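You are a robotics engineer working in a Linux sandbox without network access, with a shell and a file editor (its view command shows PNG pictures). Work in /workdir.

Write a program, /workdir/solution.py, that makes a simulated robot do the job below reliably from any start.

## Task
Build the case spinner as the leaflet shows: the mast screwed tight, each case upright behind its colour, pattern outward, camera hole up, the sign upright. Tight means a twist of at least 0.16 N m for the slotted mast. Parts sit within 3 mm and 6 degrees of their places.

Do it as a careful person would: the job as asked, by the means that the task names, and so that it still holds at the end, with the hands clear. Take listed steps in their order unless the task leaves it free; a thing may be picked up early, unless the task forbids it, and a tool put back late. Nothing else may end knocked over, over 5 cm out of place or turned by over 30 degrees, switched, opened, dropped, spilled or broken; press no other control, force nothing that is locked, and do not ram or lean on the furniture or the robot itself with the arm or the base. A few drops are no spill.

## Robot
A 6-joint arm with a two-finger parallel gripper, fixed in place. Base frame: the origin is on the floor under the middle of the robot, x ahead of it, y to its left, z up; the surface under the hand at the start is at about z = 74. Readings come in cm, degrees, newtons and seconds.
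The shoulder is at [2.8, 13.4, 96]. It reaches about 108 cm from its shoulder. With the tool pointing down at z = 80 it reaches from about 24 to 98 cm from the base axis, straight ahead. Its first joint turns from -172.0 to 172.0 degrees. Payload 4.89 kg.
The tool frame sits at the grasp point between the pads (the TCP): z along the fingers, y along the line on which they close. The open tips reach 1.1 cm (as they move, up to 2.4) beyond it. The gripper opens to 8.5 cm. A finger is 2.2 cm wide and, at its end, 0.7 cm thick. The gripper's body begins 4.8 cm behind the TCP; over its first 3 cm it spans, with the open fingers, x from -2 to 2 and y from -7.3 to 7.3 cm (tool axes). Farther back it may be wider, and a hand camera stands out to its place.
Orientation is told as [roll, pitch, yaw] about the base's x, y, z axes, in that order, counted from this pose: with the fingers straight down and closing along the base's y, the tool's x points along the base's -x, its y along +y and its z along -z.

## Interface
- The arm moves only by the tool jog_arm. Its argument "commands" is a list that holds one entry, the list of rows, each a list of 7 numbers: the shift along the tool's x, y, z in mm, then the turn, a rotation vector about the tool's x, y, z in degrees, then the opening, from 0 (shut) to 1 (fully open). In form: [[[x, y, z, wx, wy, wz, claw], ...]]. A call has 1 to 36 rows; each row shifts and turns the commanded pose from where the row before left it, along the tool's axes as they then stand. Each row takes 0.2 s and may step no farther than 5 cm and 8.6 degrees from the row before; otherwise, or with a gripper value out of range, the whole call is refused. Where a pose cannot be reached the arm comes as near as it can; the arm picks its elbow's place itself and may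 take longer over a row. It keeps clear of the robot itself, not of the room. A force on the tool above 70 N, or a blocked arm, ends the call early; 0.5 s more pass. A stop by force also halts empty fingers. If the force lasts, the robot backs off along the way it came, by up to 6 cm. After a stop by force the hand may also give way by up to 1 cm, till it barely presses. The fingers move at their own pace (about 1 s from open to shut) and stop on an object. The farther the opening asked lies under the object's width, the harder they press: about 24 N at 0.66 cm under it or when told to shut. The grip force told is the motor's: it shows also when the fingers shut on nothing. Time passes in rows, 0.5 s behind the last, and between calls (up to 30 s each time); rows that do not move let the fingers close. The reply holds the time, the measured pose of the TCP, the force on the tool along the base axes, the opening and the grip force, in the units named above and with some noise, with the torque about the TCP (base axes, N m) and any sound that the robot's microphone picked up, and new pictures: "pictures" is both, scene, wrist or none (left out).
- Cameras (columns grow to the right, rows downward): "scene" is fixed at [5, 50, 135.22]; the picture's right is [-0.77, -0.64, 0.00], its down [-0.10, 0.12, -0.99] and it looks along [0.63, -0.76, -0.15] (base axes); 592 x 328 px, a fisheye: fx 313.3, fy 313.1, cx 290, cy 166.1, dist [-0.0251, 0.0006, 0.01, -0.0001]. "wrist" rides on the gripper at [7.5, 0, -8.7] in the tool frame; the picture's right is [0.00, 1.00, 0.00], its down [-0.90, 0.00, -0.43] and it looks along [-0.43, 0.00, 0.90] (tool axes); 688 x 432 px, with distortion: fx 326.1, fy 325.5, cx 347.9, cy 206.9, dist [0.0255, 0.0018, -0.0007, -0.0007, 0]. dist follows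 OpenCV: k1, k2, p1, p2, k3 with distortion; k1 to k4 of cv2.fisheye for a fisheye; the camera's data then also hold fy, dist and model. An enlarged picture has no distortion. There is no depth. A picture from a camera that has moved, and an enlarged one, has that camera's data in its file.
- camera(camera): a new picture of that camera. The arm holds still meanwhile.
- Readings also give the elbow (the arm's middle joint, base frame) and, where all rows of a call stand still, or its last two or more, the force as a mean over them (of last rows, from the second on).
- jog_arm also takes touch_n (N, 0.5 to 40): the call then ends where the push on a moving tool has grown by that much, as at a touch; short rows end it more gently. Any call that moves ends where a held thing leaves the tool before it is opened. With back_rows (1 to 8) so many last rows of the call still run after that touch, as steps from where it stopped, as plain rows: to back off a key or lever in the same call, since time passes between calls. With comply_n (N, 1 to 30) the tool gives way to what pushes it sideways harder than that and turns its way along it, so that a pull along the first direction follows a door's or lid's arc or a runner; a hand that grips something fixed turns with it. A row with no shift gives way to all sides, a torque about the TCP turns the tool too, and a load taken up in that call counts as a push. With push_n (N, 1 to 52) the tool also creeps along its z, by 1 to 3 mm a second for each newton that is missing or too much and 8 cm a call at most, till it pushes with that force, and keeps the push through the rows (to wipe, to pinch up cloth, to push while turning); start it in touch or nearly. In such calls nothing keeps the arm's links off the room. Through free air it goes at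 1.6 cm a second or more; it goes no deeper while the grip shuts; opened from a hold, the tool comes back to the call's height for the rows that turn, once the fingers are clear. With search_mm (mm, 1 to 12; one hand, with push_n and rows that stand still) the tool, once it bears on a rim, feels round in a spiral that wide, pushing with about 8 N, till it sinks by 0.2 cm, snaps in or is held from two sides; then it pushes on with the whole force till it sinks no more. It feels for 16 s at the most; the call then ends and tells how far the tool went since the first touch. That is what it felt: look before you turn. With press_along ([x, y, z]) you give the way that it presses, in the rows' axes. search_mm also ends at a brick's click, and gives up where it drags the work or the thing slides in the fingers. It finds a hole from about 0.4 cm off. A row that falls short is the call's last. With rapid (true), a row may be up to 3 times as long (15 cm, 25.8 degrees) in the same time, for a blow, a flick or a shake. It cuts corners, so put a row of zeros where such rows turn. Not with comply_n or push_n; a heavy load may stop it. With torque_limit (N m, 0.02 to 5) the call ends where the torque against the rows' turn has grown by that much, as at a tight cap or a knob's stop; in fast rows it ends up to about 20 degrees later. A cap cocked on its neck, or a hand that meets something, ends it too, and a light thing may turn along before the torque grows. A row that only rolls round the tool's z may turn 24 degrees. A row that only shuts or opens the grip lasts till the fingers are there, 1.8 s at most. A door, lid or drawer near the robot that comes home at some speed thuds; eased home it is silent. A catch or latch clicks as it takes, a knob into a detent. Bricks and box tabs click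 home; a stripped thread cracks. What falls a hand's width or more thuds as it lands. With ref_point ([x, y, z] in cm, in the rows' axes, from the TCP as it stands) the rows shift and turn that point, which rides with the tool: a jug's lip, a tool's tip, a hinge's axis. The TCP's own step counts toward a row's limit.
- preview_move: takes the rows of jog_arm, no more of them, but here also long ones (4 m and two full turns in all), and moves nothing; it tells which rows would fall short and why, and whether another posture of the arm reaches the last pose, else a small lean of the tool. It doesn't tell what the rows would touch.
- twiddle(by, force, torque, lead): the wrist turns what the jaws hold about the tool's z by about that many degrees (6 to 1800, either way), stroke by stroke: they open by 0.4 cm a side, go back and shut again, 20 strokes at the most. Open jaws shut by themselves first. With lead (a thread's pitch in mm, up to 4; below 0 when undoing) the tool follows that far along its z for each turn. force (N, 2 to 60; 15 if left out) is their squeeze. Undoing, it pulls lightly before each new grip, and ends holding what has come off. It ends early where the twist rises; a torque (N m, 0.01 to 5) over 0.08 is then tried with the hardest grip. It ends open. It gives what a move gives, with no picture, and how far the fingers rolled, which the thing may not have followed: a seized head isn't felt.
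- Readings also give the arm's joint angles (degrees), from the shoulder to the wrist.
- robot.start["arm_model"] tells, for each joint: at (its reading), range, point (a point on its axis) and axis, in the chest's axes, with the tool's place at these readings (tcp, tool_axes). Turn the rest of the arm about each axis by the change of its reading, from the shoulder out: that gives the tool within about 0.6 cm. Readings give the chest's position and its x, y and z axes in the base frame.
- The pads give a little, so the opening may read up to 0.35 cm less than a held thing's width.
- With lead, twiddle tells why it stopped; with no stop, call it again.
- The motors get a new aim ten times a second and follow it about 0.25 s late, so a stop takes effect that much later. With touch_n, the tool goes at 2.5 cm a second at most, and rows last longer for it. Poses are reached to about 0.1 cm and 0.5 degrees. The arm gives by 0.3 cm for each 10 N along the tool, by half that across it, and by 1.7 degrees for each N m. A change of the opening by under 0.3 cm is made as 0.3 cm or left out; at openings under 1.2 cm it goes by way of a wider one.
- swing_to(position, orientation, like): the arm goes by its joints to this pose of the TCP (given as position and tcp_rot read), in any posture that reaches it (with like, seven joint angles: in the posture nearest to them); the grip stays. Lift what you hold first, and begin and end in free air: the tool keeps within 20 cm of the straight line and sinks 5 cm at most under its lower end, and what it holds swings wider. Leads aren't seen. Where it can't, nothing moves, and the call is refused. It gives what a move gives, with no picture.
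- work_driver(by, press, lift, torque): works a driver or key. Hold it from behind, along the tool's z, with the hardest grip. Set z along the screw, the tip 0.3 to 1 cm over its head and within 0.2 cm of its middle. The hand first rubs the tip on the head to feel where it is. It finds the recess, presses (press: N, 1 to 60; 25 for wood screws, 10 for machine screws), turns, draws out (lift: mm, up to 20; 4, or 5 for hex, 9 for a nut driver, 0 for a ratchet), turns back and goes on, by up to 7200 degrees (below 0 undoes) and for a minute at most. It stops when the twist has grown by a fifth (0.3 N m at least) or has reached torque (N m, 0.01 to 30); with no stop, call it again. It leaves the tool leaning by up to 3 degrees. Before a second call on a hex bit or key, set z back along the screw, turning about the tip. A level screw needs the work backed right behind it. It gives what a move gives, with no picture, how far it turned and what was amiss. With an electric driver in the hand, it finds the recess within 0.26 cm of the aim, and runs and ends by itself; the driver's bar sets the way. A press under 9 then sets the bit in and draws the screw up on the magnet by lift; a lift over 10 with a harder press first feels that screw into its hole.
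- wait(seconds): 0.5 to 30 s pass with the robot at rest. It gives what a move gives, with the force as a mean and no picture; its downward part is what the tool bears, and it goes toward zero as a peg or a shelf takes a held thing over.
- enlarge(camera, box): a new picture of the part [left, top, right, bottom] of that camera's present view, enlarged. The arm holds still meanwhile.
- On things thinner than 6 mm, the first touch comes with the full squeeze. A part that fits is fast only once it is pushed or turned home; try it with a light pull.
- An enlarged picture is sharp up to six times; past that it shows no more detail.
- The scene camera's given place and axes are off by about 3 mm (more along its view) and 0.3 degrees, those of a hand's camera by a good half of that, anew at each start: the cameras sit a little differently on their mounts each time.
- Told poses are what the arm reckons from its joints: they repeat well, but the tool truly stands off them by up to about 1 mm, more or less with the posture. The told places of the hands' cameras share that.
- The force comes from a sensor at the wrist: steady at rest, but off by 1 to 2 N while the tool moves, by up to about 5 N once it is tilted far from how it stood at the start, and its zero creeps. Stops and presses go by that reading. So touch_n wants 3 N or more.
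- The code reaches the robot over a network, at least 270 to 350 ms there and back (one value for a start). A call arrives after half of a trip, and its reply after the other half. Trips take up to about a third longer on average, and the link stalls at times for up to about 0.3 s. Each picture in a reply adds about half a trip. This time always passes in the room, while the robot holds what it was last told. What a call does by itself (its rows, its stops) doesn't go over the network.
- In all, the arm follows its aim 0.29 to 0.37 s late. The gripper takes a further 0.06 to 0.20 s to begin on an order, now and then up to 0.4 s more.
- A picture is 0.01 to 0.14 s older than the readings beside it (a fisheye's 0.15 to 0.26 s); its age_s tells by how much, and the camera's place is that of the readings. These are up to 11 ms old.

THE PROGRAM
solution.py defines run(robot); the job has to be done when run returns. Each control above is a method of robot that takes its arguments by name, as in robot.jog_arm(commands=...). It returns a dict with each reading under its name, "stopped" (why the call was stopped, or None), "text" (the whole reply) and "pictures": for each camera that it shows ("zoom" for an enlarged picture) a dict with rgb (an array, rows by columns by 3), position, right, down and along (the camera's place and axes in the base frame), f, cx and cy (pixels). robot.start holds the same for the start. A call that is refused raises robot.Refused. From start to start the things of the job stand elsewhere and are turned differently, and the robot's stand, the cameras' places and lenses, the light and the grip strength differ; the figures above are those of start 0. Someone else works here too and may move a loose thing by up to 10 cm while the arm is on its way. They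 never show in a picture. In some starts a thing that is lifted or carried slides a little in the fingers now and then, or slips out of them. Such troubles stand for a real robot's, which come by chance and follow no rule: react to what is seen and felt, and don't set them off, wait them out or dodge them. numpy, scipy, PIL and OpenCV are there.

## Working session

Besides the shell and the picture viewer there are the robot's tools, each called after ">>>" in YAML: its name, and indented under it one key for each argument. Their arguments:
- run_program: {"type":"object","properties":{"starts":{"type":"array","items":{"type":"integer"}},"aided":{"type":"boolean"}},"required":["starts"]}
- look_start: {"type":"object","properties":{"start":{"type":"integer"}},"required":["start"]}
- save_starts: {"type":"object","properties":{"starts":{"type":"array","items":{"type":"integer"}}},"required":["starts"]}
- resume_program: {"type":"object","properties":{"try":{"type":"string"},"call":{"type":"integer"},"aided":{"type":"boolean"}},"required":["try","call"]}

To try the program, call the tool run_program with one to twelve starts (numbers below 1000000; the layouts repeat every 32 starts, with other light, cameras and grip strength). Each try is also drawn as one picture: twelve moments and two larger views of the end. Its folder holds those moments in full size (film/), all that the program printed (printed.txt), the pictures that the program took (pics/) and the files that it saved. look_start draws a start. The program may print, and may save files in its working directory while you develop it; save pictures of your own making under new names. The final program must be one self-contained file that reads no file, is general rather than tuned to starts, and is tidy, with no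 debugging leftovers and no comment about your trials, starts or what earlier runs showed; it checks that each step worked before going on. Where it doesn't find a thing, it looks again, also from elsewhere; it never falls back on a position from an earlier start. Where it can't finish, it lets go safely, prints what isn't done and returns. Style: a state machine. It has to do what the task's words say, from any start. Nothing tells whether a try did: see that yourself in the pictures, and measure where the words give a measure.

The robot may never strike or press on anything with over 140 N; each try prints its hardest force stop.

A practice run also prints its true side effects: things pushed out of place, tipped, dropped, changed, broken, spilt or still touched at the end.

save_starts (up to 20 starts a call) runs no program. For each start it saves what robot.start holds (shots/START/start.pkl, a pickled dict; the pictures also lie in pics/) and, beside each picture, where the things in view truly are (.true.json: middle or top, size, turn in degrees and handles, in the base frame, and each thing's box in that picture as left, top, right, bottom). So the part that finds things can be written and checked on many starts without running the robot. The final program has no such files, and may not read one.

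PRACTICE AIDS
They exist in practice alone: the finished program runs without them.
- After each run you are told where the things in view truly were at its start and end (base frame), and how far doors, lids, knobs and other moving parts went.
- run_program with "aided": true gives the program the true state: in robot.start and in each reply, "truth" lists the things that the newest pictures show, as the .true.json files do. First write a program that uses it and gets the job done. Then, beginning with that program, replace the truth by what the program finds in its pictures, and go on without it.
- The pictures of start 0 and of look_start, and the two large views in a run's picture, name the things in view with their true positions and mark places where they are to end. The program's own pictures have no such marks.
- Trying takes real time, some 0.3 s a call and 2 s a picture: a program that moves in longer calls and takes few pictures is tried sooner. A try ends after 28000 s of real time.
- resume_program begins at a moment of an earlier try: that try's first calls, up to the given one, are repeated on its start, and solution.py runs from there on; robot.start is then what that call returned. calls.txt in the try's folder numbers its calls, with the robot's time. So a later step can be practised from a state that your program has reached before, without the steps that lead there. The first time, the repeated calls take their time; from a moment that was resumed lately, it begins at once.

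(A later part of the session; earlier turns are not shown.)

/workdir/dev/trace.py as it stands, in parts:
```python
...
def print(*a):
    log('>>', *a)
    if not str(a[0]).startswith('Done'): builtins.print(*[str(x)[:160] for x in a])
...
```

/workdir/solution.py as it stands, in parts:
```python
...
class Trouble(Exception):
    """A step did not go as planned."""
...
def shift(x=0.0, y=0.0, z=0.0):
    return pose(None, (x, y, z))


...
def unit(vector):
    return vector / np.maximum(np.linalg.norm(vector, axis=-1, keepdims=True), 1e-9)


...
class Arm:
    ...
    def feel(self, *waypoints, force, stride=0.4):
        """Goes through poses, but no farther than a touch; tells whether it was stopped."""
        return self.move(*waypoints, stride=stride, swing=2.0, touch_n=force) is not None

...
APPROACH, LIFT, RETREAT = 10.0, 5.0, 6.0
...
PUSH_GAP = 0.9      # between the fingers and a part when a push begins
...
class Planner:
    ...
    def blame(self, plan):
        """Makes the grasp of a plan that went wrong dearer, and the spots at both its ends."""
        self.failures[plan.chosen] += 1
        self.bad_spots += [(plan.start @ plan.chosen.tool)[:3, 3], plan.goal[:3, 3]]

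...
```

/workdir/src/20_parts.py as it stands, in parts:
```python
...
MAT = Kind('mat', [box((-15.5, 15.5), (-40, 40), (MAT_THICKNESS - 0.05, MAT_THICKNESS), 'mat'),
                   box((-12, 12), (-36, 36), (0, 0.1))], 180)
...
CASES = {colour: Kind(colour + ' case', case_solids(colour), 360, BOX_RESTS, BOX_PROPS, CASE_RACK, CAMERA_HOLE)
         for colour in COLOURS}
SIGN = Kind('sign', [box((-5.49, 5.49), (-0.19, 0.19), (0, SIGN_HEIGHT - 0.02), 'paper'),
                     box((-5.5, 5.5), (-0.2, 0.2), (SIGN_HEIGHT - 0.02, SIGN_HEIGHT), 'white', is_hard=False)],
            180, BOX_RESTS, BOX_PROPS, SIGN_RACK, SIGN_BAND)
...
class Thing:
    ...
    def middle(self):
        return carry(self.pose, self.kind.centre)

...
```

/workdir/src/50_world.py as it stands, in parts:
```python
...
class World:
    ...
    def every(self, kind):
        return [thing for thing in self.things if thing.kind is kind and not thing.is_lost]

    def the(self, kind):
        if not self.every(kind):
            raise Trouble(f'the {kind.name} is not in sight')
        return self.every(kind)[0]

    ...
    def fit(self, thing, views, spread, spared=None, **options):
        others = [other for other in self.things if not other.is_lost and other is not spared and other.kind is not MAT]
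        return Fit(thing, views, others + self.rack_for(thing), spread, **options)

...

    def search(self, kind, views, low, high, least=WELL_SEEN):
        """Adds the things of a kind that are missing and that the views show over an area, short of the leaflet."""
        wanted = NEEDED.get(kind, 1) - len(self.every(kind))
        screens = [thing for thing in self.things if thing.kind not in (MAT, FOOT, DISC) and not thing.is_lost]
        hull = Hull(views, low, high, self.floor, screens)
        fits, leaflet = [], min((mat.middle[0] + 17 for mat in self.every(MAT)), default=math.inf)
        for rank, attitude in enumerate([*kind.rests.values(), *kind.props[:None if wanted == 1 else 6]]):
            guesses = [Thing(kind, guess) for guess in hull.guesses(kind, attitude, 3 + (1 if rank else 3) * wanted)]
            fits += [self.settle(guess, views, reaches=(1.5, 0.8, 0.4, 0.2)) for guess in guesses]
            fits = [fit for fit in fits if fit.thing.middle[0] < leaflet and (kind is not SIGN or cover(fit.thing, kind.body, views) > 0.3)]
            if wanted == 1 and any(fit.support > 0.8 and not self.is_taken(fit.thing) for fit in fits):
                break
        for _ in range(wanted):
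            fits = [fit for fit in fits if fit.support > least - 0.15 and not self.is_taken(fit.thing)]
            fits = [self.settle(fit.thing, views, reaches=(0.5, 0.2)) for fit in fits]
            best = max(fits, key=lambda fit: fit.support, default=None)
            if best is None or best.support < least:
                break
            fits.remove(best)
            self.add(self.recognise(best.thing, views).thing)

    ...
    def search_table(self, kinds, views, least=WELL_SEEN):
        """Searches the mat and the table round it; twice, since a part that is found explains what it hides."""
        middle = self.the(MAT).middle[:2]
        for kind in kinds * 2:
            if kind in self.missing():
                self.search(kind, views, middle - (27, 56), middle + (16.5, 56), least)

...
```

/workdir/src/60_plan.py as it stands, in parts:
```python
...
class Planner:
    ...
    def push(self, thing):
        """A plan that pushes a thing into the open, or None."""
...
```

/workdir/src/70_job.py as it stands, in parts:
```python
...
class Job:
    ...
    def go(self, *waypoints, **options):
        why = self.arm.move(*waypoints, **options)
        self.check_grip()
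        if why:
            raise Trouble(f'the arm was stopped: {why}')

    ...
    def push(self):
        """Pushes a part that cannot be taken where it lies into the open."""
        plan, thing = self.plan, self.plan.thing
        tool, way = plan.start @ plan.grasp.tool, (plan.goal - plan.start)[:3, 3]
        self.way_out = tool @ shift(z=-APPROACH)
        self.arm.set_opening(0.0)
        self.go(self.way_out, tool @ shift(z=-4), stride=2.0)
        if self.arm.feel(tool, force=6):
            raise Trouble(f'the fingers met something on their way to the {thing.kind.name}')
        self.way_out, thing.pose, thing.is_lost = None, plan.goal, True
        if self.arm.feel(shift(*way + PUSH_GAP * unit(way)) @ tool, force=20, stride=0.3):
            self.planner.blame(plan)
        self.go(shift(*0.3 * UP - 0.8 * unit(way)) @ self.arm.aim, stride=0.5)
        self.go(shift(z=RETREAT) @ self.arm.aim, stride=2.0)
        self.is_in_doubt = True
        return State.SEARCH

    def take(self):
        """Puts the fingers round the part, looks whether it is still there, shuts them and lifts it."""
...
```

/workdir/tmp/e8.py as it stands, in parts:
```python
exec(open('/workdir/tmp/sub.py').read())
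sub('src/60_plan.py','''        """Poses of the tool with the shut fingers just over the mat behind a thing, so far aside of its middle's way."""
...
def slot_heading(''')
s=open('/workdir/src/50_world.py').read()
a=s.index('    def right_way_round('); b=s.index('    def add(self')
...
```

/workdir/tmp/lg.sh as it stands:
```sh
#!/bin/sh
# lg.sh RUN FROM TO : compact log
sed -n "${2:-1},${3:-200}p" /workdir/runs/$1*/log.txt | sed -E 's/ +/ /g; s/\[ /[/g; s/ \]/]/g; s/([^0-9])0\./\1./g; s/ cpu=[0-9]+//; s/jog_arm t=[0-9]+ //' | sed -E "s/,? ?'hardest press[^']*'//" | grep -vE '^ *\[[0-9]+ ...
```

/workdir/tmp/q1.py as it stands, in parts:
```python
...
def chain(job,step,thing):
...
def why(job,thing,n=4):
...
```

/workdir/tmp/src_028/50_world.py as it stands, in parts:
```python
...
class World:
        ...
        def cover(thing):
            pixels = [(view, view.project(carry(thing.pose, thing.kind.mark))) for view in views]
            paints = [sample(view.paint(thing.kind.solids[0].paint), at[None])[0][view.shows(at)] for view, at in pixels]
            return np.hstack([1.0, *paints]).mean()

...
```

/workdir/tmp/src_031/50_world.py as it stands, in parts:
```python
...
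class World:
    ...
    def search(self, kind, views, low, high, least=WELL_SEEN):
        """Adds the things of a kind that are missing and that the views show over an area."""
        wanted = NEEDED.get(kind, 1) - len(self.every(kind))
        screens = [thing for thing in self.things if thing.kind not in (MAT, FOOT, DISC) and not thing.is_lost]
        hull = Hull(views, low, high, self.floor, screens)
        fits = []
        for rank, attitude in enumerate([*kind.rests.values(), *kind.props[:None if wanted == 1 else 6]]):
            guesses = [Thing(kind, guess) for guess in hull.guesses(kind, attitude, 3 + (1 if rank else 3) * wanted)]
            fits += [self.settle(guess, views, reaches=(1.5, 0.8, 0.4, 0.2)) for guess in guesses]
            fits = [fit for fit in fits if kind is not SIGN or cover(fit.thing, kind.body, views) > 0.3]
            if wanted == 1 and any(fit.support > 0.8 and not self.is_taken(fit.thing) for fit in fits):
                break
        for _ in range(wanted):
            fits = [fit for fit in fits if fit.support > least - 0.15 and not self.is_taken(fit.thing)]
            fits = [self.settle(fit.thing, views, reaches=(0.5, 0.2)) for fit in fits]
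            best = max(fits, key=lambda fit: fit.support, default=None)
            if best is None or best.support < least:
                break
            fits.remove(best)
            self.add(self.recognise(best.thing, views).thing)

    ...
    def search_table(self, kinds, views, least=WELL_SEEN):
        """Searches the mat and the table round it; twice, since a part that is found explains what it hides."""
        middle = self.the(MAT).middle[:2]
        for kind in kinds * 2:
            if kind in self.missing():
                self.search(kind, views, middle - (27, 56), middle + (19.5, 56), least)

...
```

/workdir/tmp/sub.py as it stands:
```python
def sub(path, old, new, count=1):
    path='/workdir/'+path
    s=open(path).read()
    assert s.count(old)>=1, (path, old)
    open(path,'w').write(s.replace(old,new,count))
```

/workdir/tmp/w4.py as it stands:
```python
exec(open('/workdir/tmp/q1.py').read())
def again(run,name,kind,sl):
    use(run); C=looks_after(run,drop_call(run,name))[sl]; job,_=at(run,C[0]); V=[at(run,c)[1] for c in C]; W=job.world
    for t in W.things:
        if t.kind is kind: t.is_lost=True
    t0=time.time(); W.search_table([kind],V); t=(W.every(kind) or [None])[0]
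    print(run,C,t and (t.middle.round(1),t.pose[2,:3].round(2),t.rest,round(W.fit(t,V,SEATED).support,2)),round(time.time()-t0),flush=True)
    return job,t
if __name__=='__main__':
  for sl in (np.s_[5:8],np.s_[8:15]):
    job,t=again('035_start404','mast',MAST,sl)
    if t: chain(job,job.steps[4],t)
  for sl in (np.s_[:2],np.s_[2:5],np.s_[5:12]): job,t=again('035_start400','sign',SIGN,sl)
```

```bash
cd /workdir; cat > tmp/e9.py <<'E'
exec(open('/workdir/tmp/sub.py').read())
sub('src/50_world.py','''that the views show over an area, short of the leaflet."""''','''that the views show over an area."""''')
sub('src/50_world.py','''        fits, leaflet = [], min((mat.middle[0] + 17 for mat in self.every(MAT)), default=math.inf)
''','''        fits = []
''')
sub('src/50_world.py','''            fits = [fit for fit in fits if fit.thing.middle[0] < leaflet and (kind is not SIGN or cover(fit.thing, kind.body, views) > 0.3)]
''','''            fits = [fit for fit in fits if kind is not SIGN or self.may_be_sign(fit.thing, views)]
''')
sub('src/50_world.py','''    def search(self, kind, views, low, high''','''    def may_be_sign(self, thing, views):
        """Tells whether a thing has the colour of paper all over, and is not a piece of the leaflet behind the mat."""
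        return thing.middle[0] < self.the(MAT).middle[0] + 17 and cover(thing, SIGN.body, views) > 0.3

    def search(self, kind, views, low, high''')
sub('src/50_world.py','middle + (16.5, 56)','middle + (19.5, 56)')
E
python tmp/e9.py; ./devbuild.sh; cat > tmp/x2.py <<'E'
exec(open('/workdir/tmp/w4.py').read().split("if __name__")[0])
for run,name in (('036_start422','pink'),('036_start434','blue')):
    job,t=again(run,name+' case',CASES[name],np.s_[:3])
    if not t: job,t=again(run,name+' case',CASES[name],np.s_[3:10])
    if t:
        step=[s for s in job.steps if s.kind is CASES[name]][0]
        chain(job,step,t); why(job,t); p=job.planner.push(t); print(p and (p.cost,(p.goal-p.start)[:3,3].round(1)))
E
OMP_NUM_THREADS=1 python tmp/x2.py; sh tmp/lg.sh 036_start423 1 5000 200 > tmp/o1.txt; n=$(grep -n "sign slipped" tmp/o1.txt | head -1 | cut -d: -f1); sed -n "$((n-3)),\$p" tmp/o1.txt | grep -v "spinner ON" | cut -c1-180 | head -110
```

```text
036_start422 [298, 300, 302] None 32
036_start422 [304, 306, 308, 310, 312, 314, 316] None 40
036_start434 [293, 295, 297] (array([87.5, 26.1, 75.1]), array([ 0.15,  0.99, -0.  ]), 'on its front', np.float64(0.85)) 2
detour c=5.1 on its front [ -1. -11.  -2.] -> on its front [62. 28. 75.] [  0. -20.  -0.] tcp [-1.2  2.5 14.8] 0.2 2.2 2.6s
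detour c=4.7 on its front [-45.   0.  90.] -> upright [ 81. -19.  75.] [ -0. -45.  -0.] tcp [-4.2  2.3  8.9] 0.2 2.2 0.2s
final c=0.7 upright [  0.  -0. -90.] -> upright [75.  1. 78.] [ -0.   0. -90.] tcp [ 3.2  0.  14.6] 1.14 3.1 0.0s
  reachable 186
    0.97 self 1.1 [-2.7, 0.0, 14.4] [-40.0, 0.0, 90.0]
    0.97 self 1.1 [-2.4, 0.0, 14.8] [-40.0, 0.0, 90.0]
    0.97 self 1.1 [-2.8, 0.0, 14.5] [-30.0, 0.0, 90.0]
    0.97 self 1.1 [-2.6, 0.0, 14.9] [-30.0, 0.0, 90.0]
(np.float64(8.405399368583087), array([-2.9,  0.8,  0. ]))
 width .4
 [407] p=[72.95, -21.42, 99.56] F=[.6, .2, -.4] w=.0 stopped in row 7: the held thing left the tool 
 INJECTED DROP sign [72.89 -21.39 97.51]
>> Trouble in state CARRY: the sign slipped out of the fingers
RECOVER call=409 t=1044
SEARCH call=410 t=1046
 missing [] cam [.23 -.17 -.12] [-.12 .03 -.07]
REVIEW call=417 t=1058
 plan DETOUR sign cost=4.4 from [69.48 -21.48 75.69] on its back att=[-. . -90.] to att=[-. . -90.] tcp=[-7.49 -1.43 2.57] w=.0 open=.0
 fit[427] sign SEATED s=.67 n=69 d=[-.01 .11 .02] r=[.7 -. -.1] err [-.04 .03 -.15] dyaw -179.9 tilt 105.8/105
PUSH call=427 t=1086
 [430] p=[69.53, -29.03, 77.24] F=[.5, -.3, 1.8] w=.0 
 [431] p=[69.48, -18.47, 77.25] F=[-.5, -2.9, 2.8] w=.0 
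 [432] p=[69.47, -16.15, 77.24] F=[.1, -3.1, 2.9] w=.0 
SEARCH call=434 t=1108
 missing [] cam [.23 -.17 -.12] [-.12 .03 -.07]
REVIEW call=441 t=1122
 plan DETOUR sign cost=3.9 from [68.76 -9.43 74.97] on its back att=[44.99 .69 -89.12] to att=[-. -45. -.] tcp=[-2.87 -2.04 3.] w=6.0 open=8.0
 fit[451] sign SEATED s=.72 n=144 d=[.03 -.04 .01] r=[-.2 .1 .9] err [-.12 .1 .] dyaw 179.8 tilt 90.2/90
 at pick: err [-.11 .06 -.03] dyaw 179.9 tilt 90.0/90
TAKE call=451 t=1150
 [454] p=[68.82, -12.17, 76.9] F=[-1.0, -.7, -.7] w=8.04 
 fit[455] sign AT_HAND s=.84 n=110 d=[-.03 -.02 -.01] r=[. -. -.] err [-.1 .03 -.] dyaw 179.9 tilt 90.0/90
 width 6.0
LOWER call=458 t=1172
 grip[459] w=6.0 firm .70 d=[-. -.01 .1] r=[-.2 .1 .1] | slid .67 d=[-.52 -. .26] r=[-.1 4.7 .1] | true [-.05 .01 .02] tilt 90
 [461] p=[71.07, -21.56, 83.29] F=[1.5, -1.5, .2] w=6.0 
 [462] p=[71.07, -21.55, 83.09] F=[1.9, -1.0, .5] w=6.0 stopped in row 4: TOUCH 
 height .06 off=[-.05 .]
 plan the sign in the slot cost=2.8 from [73. -21.53 80.27] on its right end att=[45. -. -90.] to att=[-44.65 -5.69 -82.6] tcp=[-1.77 . 5.15] w=.4 open=2.4
 fit[474] sign SEATED s=.71 n=108 d=[-.05 -.01 -.08] r=[.1 -.1 .1] err [-.15 .07 .02] dyaw -171.3 tilt 90.0/90
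 at pick: err [-.14 -.01 -.02] dyaw 178.0 tilt 90.0/90
TAKE call=474 t=1209
 [477] p=[73.02, -23.68, 82.06] F=[-.9, -.3, -.5] w=2.4 
 fit[478] sign AT_HAND s=.88 n=110 d=[-. .03 -.09] r=[.3 . .1] err [-.13 .08 -.02] dyaw 176.1 tilt 90.0/90
 width .4
LOWER call=482 t=1231
 grip[483] w=.4 firm .38 d=[-.06 .04 .] r=[1.2 -. .6] | slid .38 d=[-.06 .04 .] r=[1.2 -. .6] | true [-1.49 .04 1.09] tilt 0
 fit[483] mast BUILT_IN s=.77 n=113 d=[.03 .05 -.] r=[-.1 . .] err [-.02 -.04 -.01] tilt .0/0
 [485] p=[69.32, 8.21, 101.03] F=[2.0, -.9, 1.3] w=.4 stopped in row 28: TOUCH 
 height 1.32 off=[.07 .]
 grip[486] w=.4 firm .47 d=[-.24 .02 .] r=[.2 -. .4] | slid .47 d=[-.24 .02 .] r=[.2 -. .4] | true [-1.51 .11 1.09] tilt 0
 height 1.31 off=[.07 .02]
 [487] p=[69.3, 8.28, 99.52] F=[2.0, -.9, 2.6] w=.4 stopped in row 3: it sank and bears again, or is held from two sides ['the tool went since the first touch: [-.03, .07, -1.46]']
 height -.20 off=[.01 .06]
 [489] p=[69.31, 8.23, 99.52] F=[1.7, -.9, 1.8] w=.4 stopped in row 7: TOUCH 
 height -.20 off=[.02 .01]
 [490] ['heard: thud']
 fit[497] sign SEATED SITS s=.10 n=271 d=[.02 -.01 -.03] r=[-.7 .7 -.5] err [2.11 26.88 22.56] dyaw 7.8 tilt 1.0/90
 fit[503] sign SEATED SITS s=.12 n=638 d=[.04 .06 -.11] r=[-1. .6 -2.] err [2.18 26.89 22.48] dyaw 6.3 tilt 1.2/90
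 fit[503] sign GUESSED SITS s=.14 n=644 d=[-.43 .11 .11] r=[-1.4 3.6 -2.4] err [2.2 27.2 22.7] dyaw 5.9 tilt 3.8/90
 fit[503] sign GUESSED SITS s=.14 n=668 d=[-.23 .41 .06] r=[1.5 4. .] err [2.39 27. 23.65] dyaw 8.4 tilt 4.2/90
 fit[503] sign GUESSED SITS s=.14 n=772 d=[.3 .23 .18] r=[2.9 -1.6 3.8] err [2.16 26.73 25.27] dyaw 12.1 tilt 3.3/90
 fit[503] sign GUESSED SITS s=.15 n=807 d=[.33 .09 .23] r=[-1.3 -2.4 3.3] err [2.24 26.77 27.32] dyaw 11.7 tilt 2.8/90
>> Trouble in state CHECK: the sign in the slot is not as it should be
RECOVER call=503 t=1274
SEARCH call=503 t=1274
 fit[507] sign SEATED SITS s=.08 n=273 d=[-. -.04 -.01] r=[-1.1 .2 -.3] err [2.09 26.93 22.59] dyaw 8.1 tilt 1.1/90
 fit[513] sign SEATED SITS s=.14 n=641 d=[-.03 .06 .1] r=[-1. 1.1 -2.8] err [2.19 26.94 22.69] dyaw 5.5 tilt 1.5/90
 fit[513] sign GUESSED SITS s=.14 n=645 d=[-.45 .14 .14] r=[-1.2 4.6 -1.7] err [2.25 27.18 22.72] dyaw 6.6 tilt 4.8/90
 fit[513] sign GUESSED SITS s=.14 n=667 d=[-.26 .29 .16] r=[.8 3.8 -.3] err [2.32 27.05 23.74] dyaw 8.1 tilt 3.8/90
 fit[513] sign GUESSED SITS s=.14 n=742 d=[.31 .12 .3] r=[2.1 -1.9 3.9] err [2.12 26.74 25.39] dyaw 12.2 tilt 2.9/90
 fit[513] sign GUESSED SITS s=.15 n=813 d=[.09 .03 .36] r=[-2.1 -1.4 3.6] err [2.21 26.95 27.46] dyaw 11.9 tilt 2.5/90
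 missing [] cam [.23 -.17 -.12] [-.12 .03 -.07]
REVIEW call=533 t=1343
 plan DETOUR sign cost=2.3 from [67.37 -20.41 74.98] on its back att=[-. -. -30.] to att=[-. -. -30.] tcp=[-7.19 -2.22 7.04] w=.0 open=.0
 fit[543] sign SEATED s=.87 n=110 d=[.06 .05 -.01] r=[.3 . .5] err [-.07 -.14 -.06] dyaw .3 tilt 89.7/90
PUSH call=543 t=1367
 [546] p=[71.6, -13.28, 77.22] F=[.5, .2, 2.7] w=.0 
 [547] p=[67.08, -21.06, 77.23] F=[2.0, 2.8, 3.0] w=.0 
SEARCH call=549 t=1386
 missing [] cam [.23 -.17 -.12] [-.12 .03 -.07]
REVIEW call=556 t=1399
 plan DETOUR sign cost=4.2 from [63.58 -26.95 74.97] on its front att=[-45. -.46 90.59] to att=[-. -45. -.] tcp=[.57 2.04 3.] w=6.0 open=8.0
 fit[566] sign SEATED s=.74 n=157 d=[-.03 .08 -.03] r=[-.2 -.1 .7] err [. -.18 .07] dyaw 179.5 tilt 89.8/90
 at pick: err [.03 -.14 -.02] dyaw 179.7 tilt 90.0/90
TAKE call=566 t=1427
 [569] p=[63.69, -26.61, 76.9] F=[2.0, -.9, .9] w=8.0 
 fit[570] sign AT_HAND s=.89 n=80 d=[.01 .02 -.04] r=[-. -.1 -.] err [-.01 -.13 .01] dyaw 179.6 tilt 90.0/90
 width 6.0
LOWER call=573 t=1449
 grip[574] w=6.0 firm .49 d=[-.15 .03 .43] r=[-.3 -. -.6] | slid .52 d=[-1.59 .24 3.25] r=[-2.9 6.9 -1.1] | true [.01 .07 .09] tilt 90
 grip[576] w=6.0 firm .49 d=[-.13 .03 .42] r=[-.3 -.1 -.3] | slid .54 d=[-1.71 .24 3.19] r=[-2.9 9.2 -.8] | true [-.05 .04 .13] tilt 90
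 [578] p=[70.79, -21.59, 82.19] F=[2.0, -1.3, .6] w=6.0 stopped in row 33: TOUCH 
 height 1.50 off=[-.33 -.06]
 grip[579] w=6.0 firm .65 d=[-.05 .01 .09] r=[.5 .1 .1] | slid .39 d=[-1.74 .05 1.2] r=[-.9 23. -1.8] | true [-.03 .09 .06] tilt 90
 height 1.46 off=[-.33 -.06]
 [580] p=[70.6, -21.21, 82.09] F=[.4, -6.0, 7.9] w=6.0 ['the tool went since the first touch: [-.16, .38, -.08]']
 height 1.37 off=[-.7 .44]
 [581] p=[70.66, -21.15, 82.01] F=[1.5, 2.9, 7.2] w=6.0 ['the tool went since the first touch: [.06, .03, -.06]']
 height 1.30 off=[-.81 .59]
 grip[583] w=6.0 firm .49 d=[-.14 .02 .33] r=[-.6 .1 -.4] | slid .54 d=[-1.68 .25 2.96] r=[-3. 9.4 -1.3] | true [-.11 .03 .01] tilt 90
 grip[585] w=6.0 firm .51 d=[-.1 .01 .26] r=[-.5 -.1 -.2] | slid .51 d=[-.12 .05 .63] r=[-.8 -1.4 -.2] | true [-.13 .08 .06] tilt 90
 [587] p=[70.69, -21.58, 82.03] F=[1.9, -1.1, .8] w=6.0 stopped in row 33: TOUCH 
 height 1.31 off=[-.44 -.04]
 grip[588] w=6.0 firm .61 d=[-.08 .02 .05] r=[-.2 .3 .1] | slid .44 d=[-1.7 .26 2.82] r=[-3.3 11.2 -1.] | true [-.1 .06 -.03] tilt 90
 height 1.34 off=[-.42 -.03]
 [589] p=[70.98, -21.23, 81.9] F=[2.2, -1.1, 9.1] w=6.0 ['the tool went since the first touch: [.3, .35, -.12]']
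 height 1.20 off=[-.34 .45]
 [590] p=[70.83, -20.82, 81.86] F=[1.2, -6.9, 7.3] w=6.0 ['the tool went since the first touch: [-.15, .4, -.02]']
 height 1.12 off=[-.71 .97]
 grip[592] w=6.0 firm .52 d=[.01 .05 .17] r=[-1. .2 -.4] | slid .49 d=[-.64 .06 .43] r=[-.8 8.1 -.3] | true [-.22 .06 -.08] tilt 91
 grip[594] w=6.0 firm .51 d=[.01 .05 .18] r=[-1. .3 -.3] | slid .50 d=[-.49 .04 .25] r=[-.7 6.9 -.1] | true [-.21 .01 -.07] tilt 90
 [596] p=[71.23, -21.64, 81.9] F=[1.5, -.7, .8] w=6.0 stopped in row 35: TOUCH 
 height 1.15 off=[.11 -.09]
 grip[597] w=6.0 firm .50 d=[-.02 .06 .] r=[-1.1 .1 -.5] | slid .46 d=[-.27 .07 .63] r=[-.4 12.9 -.9] | true [-.28 .04 -.12] tilt 90
 height 1.13 off=[.14 -.11]
 [598] p=[70.73, -21.81, 80.33] F=[2.4, -1.1, 1.2] w=6.0 stopped in row 3: it sank and bears again, or is held from two sides ['the tool went since the first touch: [-.5, -.19, -1.
 height -.44 off=[-.42 -.24]
 plan the sign in the slot cost=4.3 from [73. -21.53 80.27] on its left end att=[45. -. -90.] to att=[-44.65 -5.74 -82.63] tcp=[5.27 . 5.15] w=.4 open=2.4
```

```bash
cd /workdir; n=$(grep -n "sign slipped" tmp/o1.txt | head -1 | cut -d: -f1); sed -n "$((n-3)),\$p" tmp/o1.txt | grep -v "spinner ON" | cut -c1-170 | sed -n '110,200p' | grep -v "^RECOVER\|^REVIEW\|^SEARCH\|missing"
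```

```text
 plan the sign in the slot cost=4.3 from [73. -21.53 80.27] on its left end att=[45. -. -90.] to att=[-44.65 -5.74 -82.63] tcp=[5.27 . 5.15] w=.4 open=2.4
>> Trouble in state REACH: the sign is not where it was
 plan DETOUR sign cost=3.4 from [75.2 -21.91 76.89] on its front att=[. 28.53 .78] to att=[-. -55. -.] tcp=[.31 2.11 3.] w=6.0 open=8.0
 fit[626] sign SEATED s=.65 n=101 d=[-. .09 -.01] r=[-.1 .1 .2] err [-.08 .07 -.49] dyaw 179.8 tilt 104.7/90
 plan DETOUR sign cost=5.1 from [75.23 -21.81 76.22] on its front att=[14.04 -42.71 -182.99] to att=[-. -55. -.] tcp=[-.31 2.11 3.] w=6.0 open=8.0
 fit[630] sign SEATED s=.73 n=112 d=[.02 -.06 -.] r=[-.2 -.1 .] err [.01 .11 -.54] dyaw 179.7 tilt 104.3/90
 at pick: err [-.01 .09 -.5] dyaw 179.8 tilt 104.6/90
TAKE call=630 t=1646
 [633] p=[74.77, -22.4, 78.25] F=[1.0, -.8, -.2] w=8.0 
 fit[634] sign AT_HAND s=.72 n=76 d=[.12 .04 .05] r=[-. -.2 .1] err [.09 .04 -.46] dyaw 179.5 tilt 104.6/90
>> Trouble in state TAKE: the fingers did not shut on the sign
 plan DETOUR sign cost=6.4 from [75.39 -21.86 76.34] on its front att=[13.63 -42.77 -3.2] to att=[-. -55. -180.] tcp=[-.31 2.11 3.] w=6.0 open=8.0
>> Trouble in state REACH: the sign is not where it was
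 plan DETOUR sign cost=4.5 from [76.06 -22.79 76.95] on its back att=[-2.7 28.5 6.63] to att=[-. -55. -.] tcp=[-.31 -2.11 3.] w=6.0 open=8.0
 fit[664] sign SEATED s=.62 n=105 d=[. -.03 -.] r=[.2 -.1 .1] err [-.06 .08 -.47] dyaw -.5 tilt 104.5/89
 plan DETOUR sign cost=7.3 from [76.04 -22.71 76.38] on its back att=[18. -40.84 -177.39] to att=[-. -55. -.] tcp=[.31 -2.11 3.] w=6.0 open=8.0
 fit[668] sign SEATED s=.81 n=101 d=[-.01 .03 -.] r=[-. .1 .1] err [.06 .12 -.54] dyaw -.6 tilt 104.3/89
 at pick: err [.05 .11 -.51] dyaw -.5 tilt 104.3/89
TAKE call=668 t=1734
 [671] p=[75.73, -23.29, 78.27] F=[.7, -1.0, -.3] w=8.04 
 fit[672] sign AT_HAND s=.79 n=74 d=[-.1 -.05 .07] r=[-. -.1 -.] err [.16 .05 -.46] dyaw -.4 tilt 104.3/89
 [673] p=[75.6, -22.6, 79.28] F=[-6.1, 21.5, 17.1] w=1.88 stopped in row 1: the held thing left the tool 
>> Trouble in state TAKE: the fingers did not shut on the sign
 [674] ["out of reach, approached as far as the arm can: row 1 (row 1: the arm can't take that pose from this posture; short by .0 cm and 3.0 degrees)"]
 plan DETOUR sign cost=9.2 from [76.26 -22.75 76.44] on its back att=[17.77 -40.86 2.89] to att=[-. -55. -180.] tcp=[.31 -2.11 3.] w=6.0 open=8.0
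 fit[686] sign SEATED s=.39 n=93 d=[.05 -.05 .] r=[1. -.1 -.1] err [-.07 .02 -.45] dyaw -.2 tilt 102.0/88
 plan DETOUR sign cost=6.7 from [76.58 -23.34 76.46] on its back att=[25.61 -57.4 -170.54] to att=[. 35. -180.] tcp=[.78 -1.9 3.] w=6.0 open=8.0
 fit[690] sign SEATED s=.57 n=118 d=[-. -.07 .01] r=[.2 .1 .5] err [.26 .11 -.45] dyaw -.3 tilt 103.5/88
 at pick: err [.26 .14 -.53] dyaw -.1 tilt 103.7/88
TAKE call=690 t=1785
 [693] p=[76.15, -24.09, 78.17] F=[1.0, -1.3, -.3] w=8.04 
 fit[694] sign AT_HAND s=.76 n=63 d=[.18 -.07 .04] r=[-. .1 .] err [.1 .04 -.49] dyaw -.2 tilt 103.7/88
>> Trouble in state TAKE: the fingers did not shut on the sign
 plan DETOUR sign cost=8.8 from [76.7 -23.36 76.51] on its back att=[25.21 -47.63 -169.14] to att=[-. -45. -.] tcp=[2.87 -2.04 3.] w=6.0 open=8.0
 fit[708] sign SEATED s=.71 n=102 d=[-.08 .26 -.04] r=[1.6 -.1 .1] err [.21 .17 -.51] dyaw -.1 tilt 98.2/88
 at pick: err [.12 .07 -.36] dyaw -.2 tilt 99.8/88
TAKE call=708 t=1829
 [711] p=[74.06, -24.4, 78.28] F=[.9, -1.0, -.3] w=8.0 
 fit[712] sign AT_HAND s=.67 n=102 d=[.15 -.06 .05] r=[-. -.1 -.] err [-.01 -.02 -.33] dyaw -.1 tilt 99.8/88
>> Trouble in state TAKE: the fingers did not shut on the sign
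 plan DETOUR sign cost=9.2 from [76.69 -23.32 76.67] on its back att=[22.67 -58.26 -169.84] to att=[. 35. -180.] tcp=[.78 -1.9 3.] w=6.0 open=7.2
 fit[726] sign SEATED s=.89 n=110 d=[-.05 .11 -.03] r=[.2 -.2 .3] err [.09 .04 .03] dyaw .6 tilt 88.5/88
 plan DETOUR sign cost=5.5 from [76.63 -22.3 77.12] on its back att=[-9.22 27.37 15.94] to att=[-. -55. -.] tcp=[-.31 -2.11 3.] w=6.0 open=8.0
 fit[730] sign SEATED s=.66 n=161 d=[.02 -.05 .01] r=[1.2 .1 1.] err [-.17 -.1 .16] dyaw .4 tilt 88.4/88
 at pick: err [-.14 -.08 .04] dyaw .5 tilt 89.5/88
TAKE call=730 t=1881
 [733] p=[76.56, -22.44, 79.15] F=[-.2, .2, -.5] w=8.04 
 fit[734] sign AT_HAND s=.85 n=83 d=[.03 -.01 .01] r=[. . -.] err [-.17 -.1 .05] dyaw .4 tilt 89.5/88
 width 6.0
LOWER call=737 t=1901
 grip[738] w=6.0 firm .51 d=[-.06 . .27] r=[-.6 -. .8] | slid .49 d=[-1.51 .21 3.43] r=[-3.3 8.5 .2] | true [.01 .1 .12] tilt 91
 grip[740] w=6.0 firm .58 d=[-.03 -.01 .09] r=[-.1 .3 .9] | slid .51 d=[-1.4 .21 3.62] r=[-2.7 5.3 -.] | true [-.03 .08 .01] tilt 90
 [742] p=[70.79, -21.62, 82.03] F=[2.0, -.9, 1.8] w=6.0 stopped in row 32: TOUCH 
 height 1.42 off=[-.18 -.06]
 grip[743] w=6.0 firm .57 d=[-.05 -.01 .05] r=[-.2 .2 .9] | slid .44 d=[-1.43 .28 2.93] r=[-3.5 7.5 .] | true [. .01 .07] tilt 90
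 height 1.42 off=[-.16 -.08]
 [744] p=[70.83, -21.51, 81.95] F=[1.3, -1.5, 8.6] w=6.0 ['the tool went since the first touch: [.06, .15, -.07]']
 height 1.36 off=[-.09 .]
 [745] p=[70.92, -21.39, 81.84] F=[2.5, -1.4, 8.4] w=6.0 ['the tool went since the first touch: [.08, .09, -.1]']
 height 1.26 off=[-.25 .29]
 grip[747] w=6.0 firm .51 d=[-.15 -.01 .26] r=[-.9 . 1.] | slid .52 d=[-1.25 .29 2.94] r=[-3.3 4.4 -.2] | true [-.16 .01 -.] tilt 90
 grip[749] w=6.0 firm .52 d=[-.15 -. .26] r=[-.9 .1 1.1] | slid .49 d=[-1.42 .25 3.1] r=[-3.5 6.6 .] | true [-.13 .1 -.01] tilt 89
 [751] p=[70.88, -21.67, 81.93] F=[2.4, -1.1, 1.2] w=6.0 stopped in row 33: TOUCH 
 height 1.25 off=[-.09 -.1]
 grip[752] w=6.0 firm .60 d=[-.12 -. .01] r=[-.7 .2 1.2] | slid .47 d=[-1.42 .29 2.77] r=[-3.7 7.7 .2] | true [-.12 .04 -.01] tilt 89
 height 1.25 off=[-.06 -.11]
 [753] p=[71.17, -21.87, 80.44] F=[3.0, -1.1, .6] w=6.0 stopped in row 3: it sank and bears again, or is held from two sides ['the tool went since the first touch: [.3, -
 height -.18 off=[.1 -.21]
 plan the sign in the slot cost=6.1 from [73. -21.53 80.27] on its right end att=[45. -. -90.] to att=[-44.65 -5.74 -82.63] tcp=[-3.77 . 5.15] w=.4 open=2.4
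 fit[765] sign SEATED s=.59 n=89 d=[-.07 -.03 -.04] r=[-.1 -. .2] err [-.1 .02 .05] dyaw 1.0 tilt 89.9/90
 at pick: err [-.08 -.02 -.03] dyaw .9 tilt 89.9/90
TAKE call=765 t=2004
 [768] p=[73.57, -23.86, 83.96] F=[-1.0, -1.3, -.4] w=2.44 
 fit[769] sign AT_HAND s=.61 n=81 d=[-. -. -.11] r=[-. -. -.] err [-.08 .09 -.03] dyaw 1.3 tilt 89.9/90
 [772] p=[72.96, -23.76, 89.01] F=[-1.0, -.7, -.9] w=.0 stopped in row 9: the held thing left the tool 
```

```bash
cd /workdir; cat src/30_hand.py; sed -n 296,325p src/70_job.py
```

```text
# --------------------------------------------------------------------------
# The hand and the arm
# --------------------------------------------------------------------------

FULL_OPENING = 8.5
POINTING_DOWN = np.diag([-1.0, 1.0, -1.0])
WRIST_RANGE = 165.0
ARM_RADIUS = 6.7


def tip_reach(width):
    """How far the finger tips stand beyond the TCP at an opening."""
    return math.sqrt(5.715 ** 2 - (width / 2 - 0.49) ** 2) - 3.2


def hand_links(width):
    """The links of both fingers as (one end, other end, radius, half width); the ends are (y, z) in the tool frame."""
    face, tip = width / 2, tip_reach(width)
    swing = math.asin(3.76 / 5.715) - math.asin((face - 0.49) / 5.715) - 0.12
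    knuckle = (3.06 + 3.45 * math.cos(swing), -8.34 + 3.45 * math.sin(swing))
    inner, outer = (face + 0.78, tip - 4.49), (face + 2.57, tip - 5.0)
    links = [((face + 0.35, tip - 0.35), (face + 0.35, tip - 3.5), 0.35, 1.1),
             ((face + 0.9, tip - 1.0), (face + 0.9, tip - 4.0), 0.42, 0.85),
             (inner, outer, 0.6, 1.4), (outer, knuckle, 0.65, 1.35),
             (knuckle, (3.06, -8.34), 0.65, 0.7), (inner, (1.27, -7.7), 0.65, 1.85)]
    return [((side * a[0], a[1]), (side * b[0], b[1]), radius, half) for side in (-1, 1) for a, b, radius, half in links]


@functools.lru_cache(maxsize=256)
def hand_balls(width):
    """Balls (x, y, z, radius) in the tool frame that fill the fingers, the hand's body, the camera and the wrist."""
    balls = []
    for a, b, radius, half in hand_links(width):
        spine = np.linspace(a, b, math.ceil(math.dist(a, b) / radius / 1.3) + 1)
        across = np.linspace(radius - half, half - radius, math.ceil(2 * (half - radius) / radius / 1.3) + 1)
        balls += [(x, y, z, radius) for y, z in spine for x in across]
    balls += [(0, y, -6.4, 1.6) for y in (-1.2, 0, 1.2)] + [(0, y, -8.4, 1.7) for y in (-2.6, -0.9, 0.9, 2.6)]
    balls += [(2.6 * math.cos(a), 2.6 * math.sin(a), -11.4, 1.25) for a in np.arange(12) * math.pi / 6]
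    balls += [(0, 0, z, 3.9) for z in (-14, -16, -18, -21)] + [(0, 0, -25, 5.5)]
    balls += [(8.3, 0, -10, 2.0), (6, 0, -11.4, 0.8), (4.6, 0, -12, 0.8)]
    balls += [(-4.4, y, z, 1.3) for y in (-0.6, 0.6) for z in (-9.4, -11.2)]
    return np.array(balls)


def tool_pose(position, yaw, lean=(0.0, 0.0)):
    """The tool at a yaw, then leant from straight down by a level rotation vector."""
    return shift(*position) @ turn(*lean) @ turn(z=yaw) @ pose(POINTING_DOWN)


class Kinematics:
    """The arm's joints for poses of the tool, in the posture with the elbow up and the wrist down."""

    def __init__(self, start):
        model = start['arm_model']
        points = np.array(model['point']) + start['chest position']
        tcp = np.array(model['tcp']) + start['chest position']
        across = np.array(model['axis'][1])
        shoulder, elbow, wrist = (p - across * ((p - points[0]) @ across) for p in points[[1, 3, 4]])
        bend, roll = np.array(model['axis'][5]), np.array(model['axis'][6])
        self.origin = shoulder
        self.upper, self.fore = math.dist(shoulder, elbow), math.dist(elbow, wrist)
        self.link = abs((points[6] - points[4]) @ bend)
        self.hand = abs((tcp - points[5]) @ roll)
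        self.offset = (tcp - roll * self.hand - shoulder) @ across

    def solve(self, tools):
        """For each pose: its reserve of reach, the last joint's angle, and points along the wrist and the forearm."""
        x_axis, z_axis = tools[:, :3, 0], tools[:, :3, 2]
        centre = tools[:, :3, 3] - self.hand * z_axis - self.origin
        flat = np.maximum(np.hypot(centre[:, 0], centre[:, 1]), self.offset + 1e-6)
        first = np.arctan2(centre[:, 1], centre[:, 0]) - np.arcsin(self.offset / flat)
        out = np.stack([np.cos(first), np.sin(first), 0 * first], -1)
        across = np.cross(UP, out)
        sideways = (z_axis * across).sum(1)
        link = np.cross(unit(z_axis - across * sideways[:, None]), across)
        wrist = centre - self.offset * across - self.link * link
        span = np.linalg.norm(wrist, axis=1)
        last = np.degrees(np.arctan2(-(x_axis * np.cross(z_axis, link)).sum(1), -(x_axis * link).sum(1)))
        reserve = np.minimum.reduce([self.upper + self.fore - 0.7 - span, span - 22.0, flat - 24.0,
                                     40 * (0.94 - np.abs(sideways)), 20 * ((link * out).sum(1) - 0.1),
                                     WRIST_RANGE - np.abs(last)])
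        along = np.minimum(self.fore, (self.fore ** 2 - self.upper ** 2 + span ** 2) / (2 * span))[:, None]
        to_elbow = unit(np.sqrt(np.abs(self.fore ** 2 - along ** 2)) * np.cross(unit(wrist), across) - along * unit(wrist))
        points = [y * across for y in (-2, 3, 8, self.offset)] + [self.offset * across + link * self.link / 2]
        points += [to_elbow * distance for distance in (5, 10, 15, 20, 25)]
        return reserve, last, np.stack(points, 1) + (wrist + self.origin)[:, None]

    def reserve(self, tool):
        return self.solve(tool[None])[0][0]

    def attitude(self, tool):
        """The tool's lean, and its yaw unwrapped so that the last joint stays in its range."""
        z_axis = tool[:3, 2]
        lean = unit(np.cross(-UP, z_axis)) * angle_between(-UP, z_axis)
        yaw = heading(-(turn(*-lean) @ tool)[:3, 0])
        expected = heading(tool[:3, 3] - self.hand * z_axis - self.origin) - 12 - self.solve(tool[None])[1][0]
        return np.array([lean[0], lean[1], expected + wrap(yaw - expected)])

    def between(self, a, b, stride, swing):
        """Poses on the straight way from a to b, without a, at most a stride and a swing apart; it starts and ends gently."""
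        first, last = self.attitude(a), self.attitude(b)
        count = math.ceil(max(math.dist(a[:3, 3], b[:3, 3]) / stride, np.linalg.norm(last - first) / swing))
        steps = [0.35, *[1.0] * max(0, count - 1), 0.5, 0.15] if count > 1 else [1.0]
        poses = []
        for share in np.cumsum(steps) / sum(steps):
            attitude = first + share * (last - first)
            poses.append(tool_pose(a[:3, 3] + share * (b[:3, 3] - a[:3, 3]), attitude[2], attitude[:2]))
        return poses


class Arm:
    """Moves the tool to poses in the base frame, and keeps the last readings."""

    def __init__(self, robot):
        self.robot = robot
        self.reading = robot.start
        self.kinematics = Kinematics(robot.start)
        self.offset = np.zeros(3)
        self.aim = self.tool
        self.opening = FULL_OPENING

    @property
    def told(self):
        axes = Rotation.from_euler('xyz', self.reading['tcp_rot'], degrees=True).as_matrix()
        return pose(axes @ POINTING_DOWN, self.reading['position'])

    @property
    def tool(self):
        return shift(*self.offset) @ self.told

    @property
    def width(self):
        return self.reading['width']

    @property
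    def force(self):
        return np.array(self.reading['wrist_force'])

    def agree_with(self, tool):
        """Counts further moves from where the camera's data put the tool."""
        self.offset = (tool - self.told)[:3, 3]
        self.aim = pose(self.aim[:3, :3], tool[:3, 3])

    def call(self, control, **arguments):
        """Runs a control that moves the tool by itself, and gives its reply's text."""
        self.reading = getattr(self.robot, control)(**arguments)
        self.aim = self.tool
        return self.reading['text']

    def run(self, poses, **options):
        """Goes through poses that lie a row apart; tells why it was stopped, if it was."""
        for first in range(0, len(poses), 36):
            batch, rows, begin = poses[first:first + 36], [], self.aim
            for before, after in zip([begin] + batch, batch):
                step = inverse(before) @ after
                rows.append([*map(float, 10 * step[:3, 3]), *map(float, rotation_vector(step[:3, :3])),
                             self.opening / FULL_OPENING])
            self.reading = self.robot.jog_arm(commands=[rows], pictures='none', **options)
            self.aim, text = batch[-1], self.reading['text']
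            if "row's line" in text:
                way = unit(self.aim[:3, 3] - begin[:3, 3])
                self.aim = shift(*way * ((self.tool - self.aim)[:3, 3] @ way)) @ self.aim
            distance, angle = gap(self.aim, self.tool)
            is_free = np.linalg.norm(self.force) < 5
            if 'the measured one' in text or distance > 1.5 or (is_free and (distance > 0.45 or angle > 1.2)):
                self.aim = self.tool
            if self.reading['stopped'] or 'stopped in row' in text or 'out of reach' in text:
                return self.reading['stopped'] or text
        return None

    def move(self, *waypoints, stride=4.0, swing=8.0, **options):
        poses, last = [], self.aim
        for waypoint in waypoints:
            if max(gap(last, waypoint)) > 1e-3:
                poses += self.kinematics.between(last, waypoint, stride, swing) + [waypoint]
            last = waypoint
        return self.run(poses[:-1], **options)

    def feel(self, *waypoints, force, stride=0.4):
        """Goes through poses, but no farther than a touch; tells whether it was stopped."""
        return self.move(*waypoints, stride=stride, swing=2.0, touch_n=force) is not None

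    def press_down(self, force, search):
        """Feels round for a hole, at most so many mm off, and pushes what is held down into it."""
        row = [0.0] * 6 + [self.opening / FULL_OPENING]
        self.call('jog_arm', commands=[[row] * 3], pictures='none', push_n=force, search_mm=search,
                  press_along=(-self.aim[2, :3]).tolist())

    def set_opening(self, width):
        if min(width, FULL_OPENING) != self.opening:
            self.opening = min(width, FULL_OPENING)
            self.run([self.aim])
    def accept(self, step, thing):
        thing.pose, thing.base, step.part = step.at_rest(thing.pose), step.base.part, thing
        print(f'Done: {step.name}')

    def reopen(self, step):
        """Makes a step due again, and those that build on it."""
        print(f'No longer in its place: {step.name}')
        for later in self.steps:
            if later.base is step and later.part:
                later.part.is_lost = True
                self.reopen(later)
        step.part.base, step.part = None, None

    # The states

    def survey(self):
        """Finds the mat, learns the camera's errors from the foot and the disc, and finds the parts."""
        world = self.world
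        world.things, self.camera.error = [], np.eye(4)
        for x, y in ((62, 11), (66, -15), (66, 37), (52, 11), (78, 11)):
            if not world.every(MAT):
                views = self.look_from([(np.array([x, y, TABLE_TOP]), 0, 24, 55)])
                self.camera.learn_tint(views[0])
                world.search(MAT, views, (45, -50), (100, 70), least=0.3)
        wide, near = self.look_over_mat(SURVEY_VIEWS), self.look_over_mat(FOOT_VIEWS)
        self.camera.learn_mount(wide + near)
        for kind in (MAT, FOOT, DISC):
            world.search_table([kind], wide, least=0.3)
            thing = world.the(kind)
            thing.pose = world.fit(world.grounded(thing, thing), wide, LEVEL, thing).pose
```

```bash
cd /workdir; cat > tmp/e9.py <<'E'
exec(open('/workdir/tmp/sub.py').read())
sub('src/70_job.py','''        if self.arm.feel(shift(*way + PUSH_GAP * unit(way)) @ tool, force=20, stride=0.3):
            self.planner.blame(plan)
''','''        is_stuck = self.arm.feel(shift(*way + PUSH_GAP * unit(way)) @ tool, force=20, stride=0.3)
''')
sub('src/70_job.py','''        self.go(shift(z=RETREAT) @ self.arm.aim, stride=2.0)
        self.is_in_doubt = True
''','''        self.go(shift(z=RETREAT) @ self.arm.aim, stride=2.0)
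        if is_stuck:
            raise Trouble(f'the {thing.kind.name} got stuck as it was pushed')
        self.is_in_doubt = True
''')
E
python tmp/e9.py; python build.py; python -c "import ast;ast.parse(open('solution.py').read())"; grep -n "inject\|truth\|snap" solution.py; wc solution.py; rm -rf tmp/src_037; cp -r src tmp/src_037; cp solution.py tmp/solution_037.py
```

```text
  2146  13975 115702 solution.py
```

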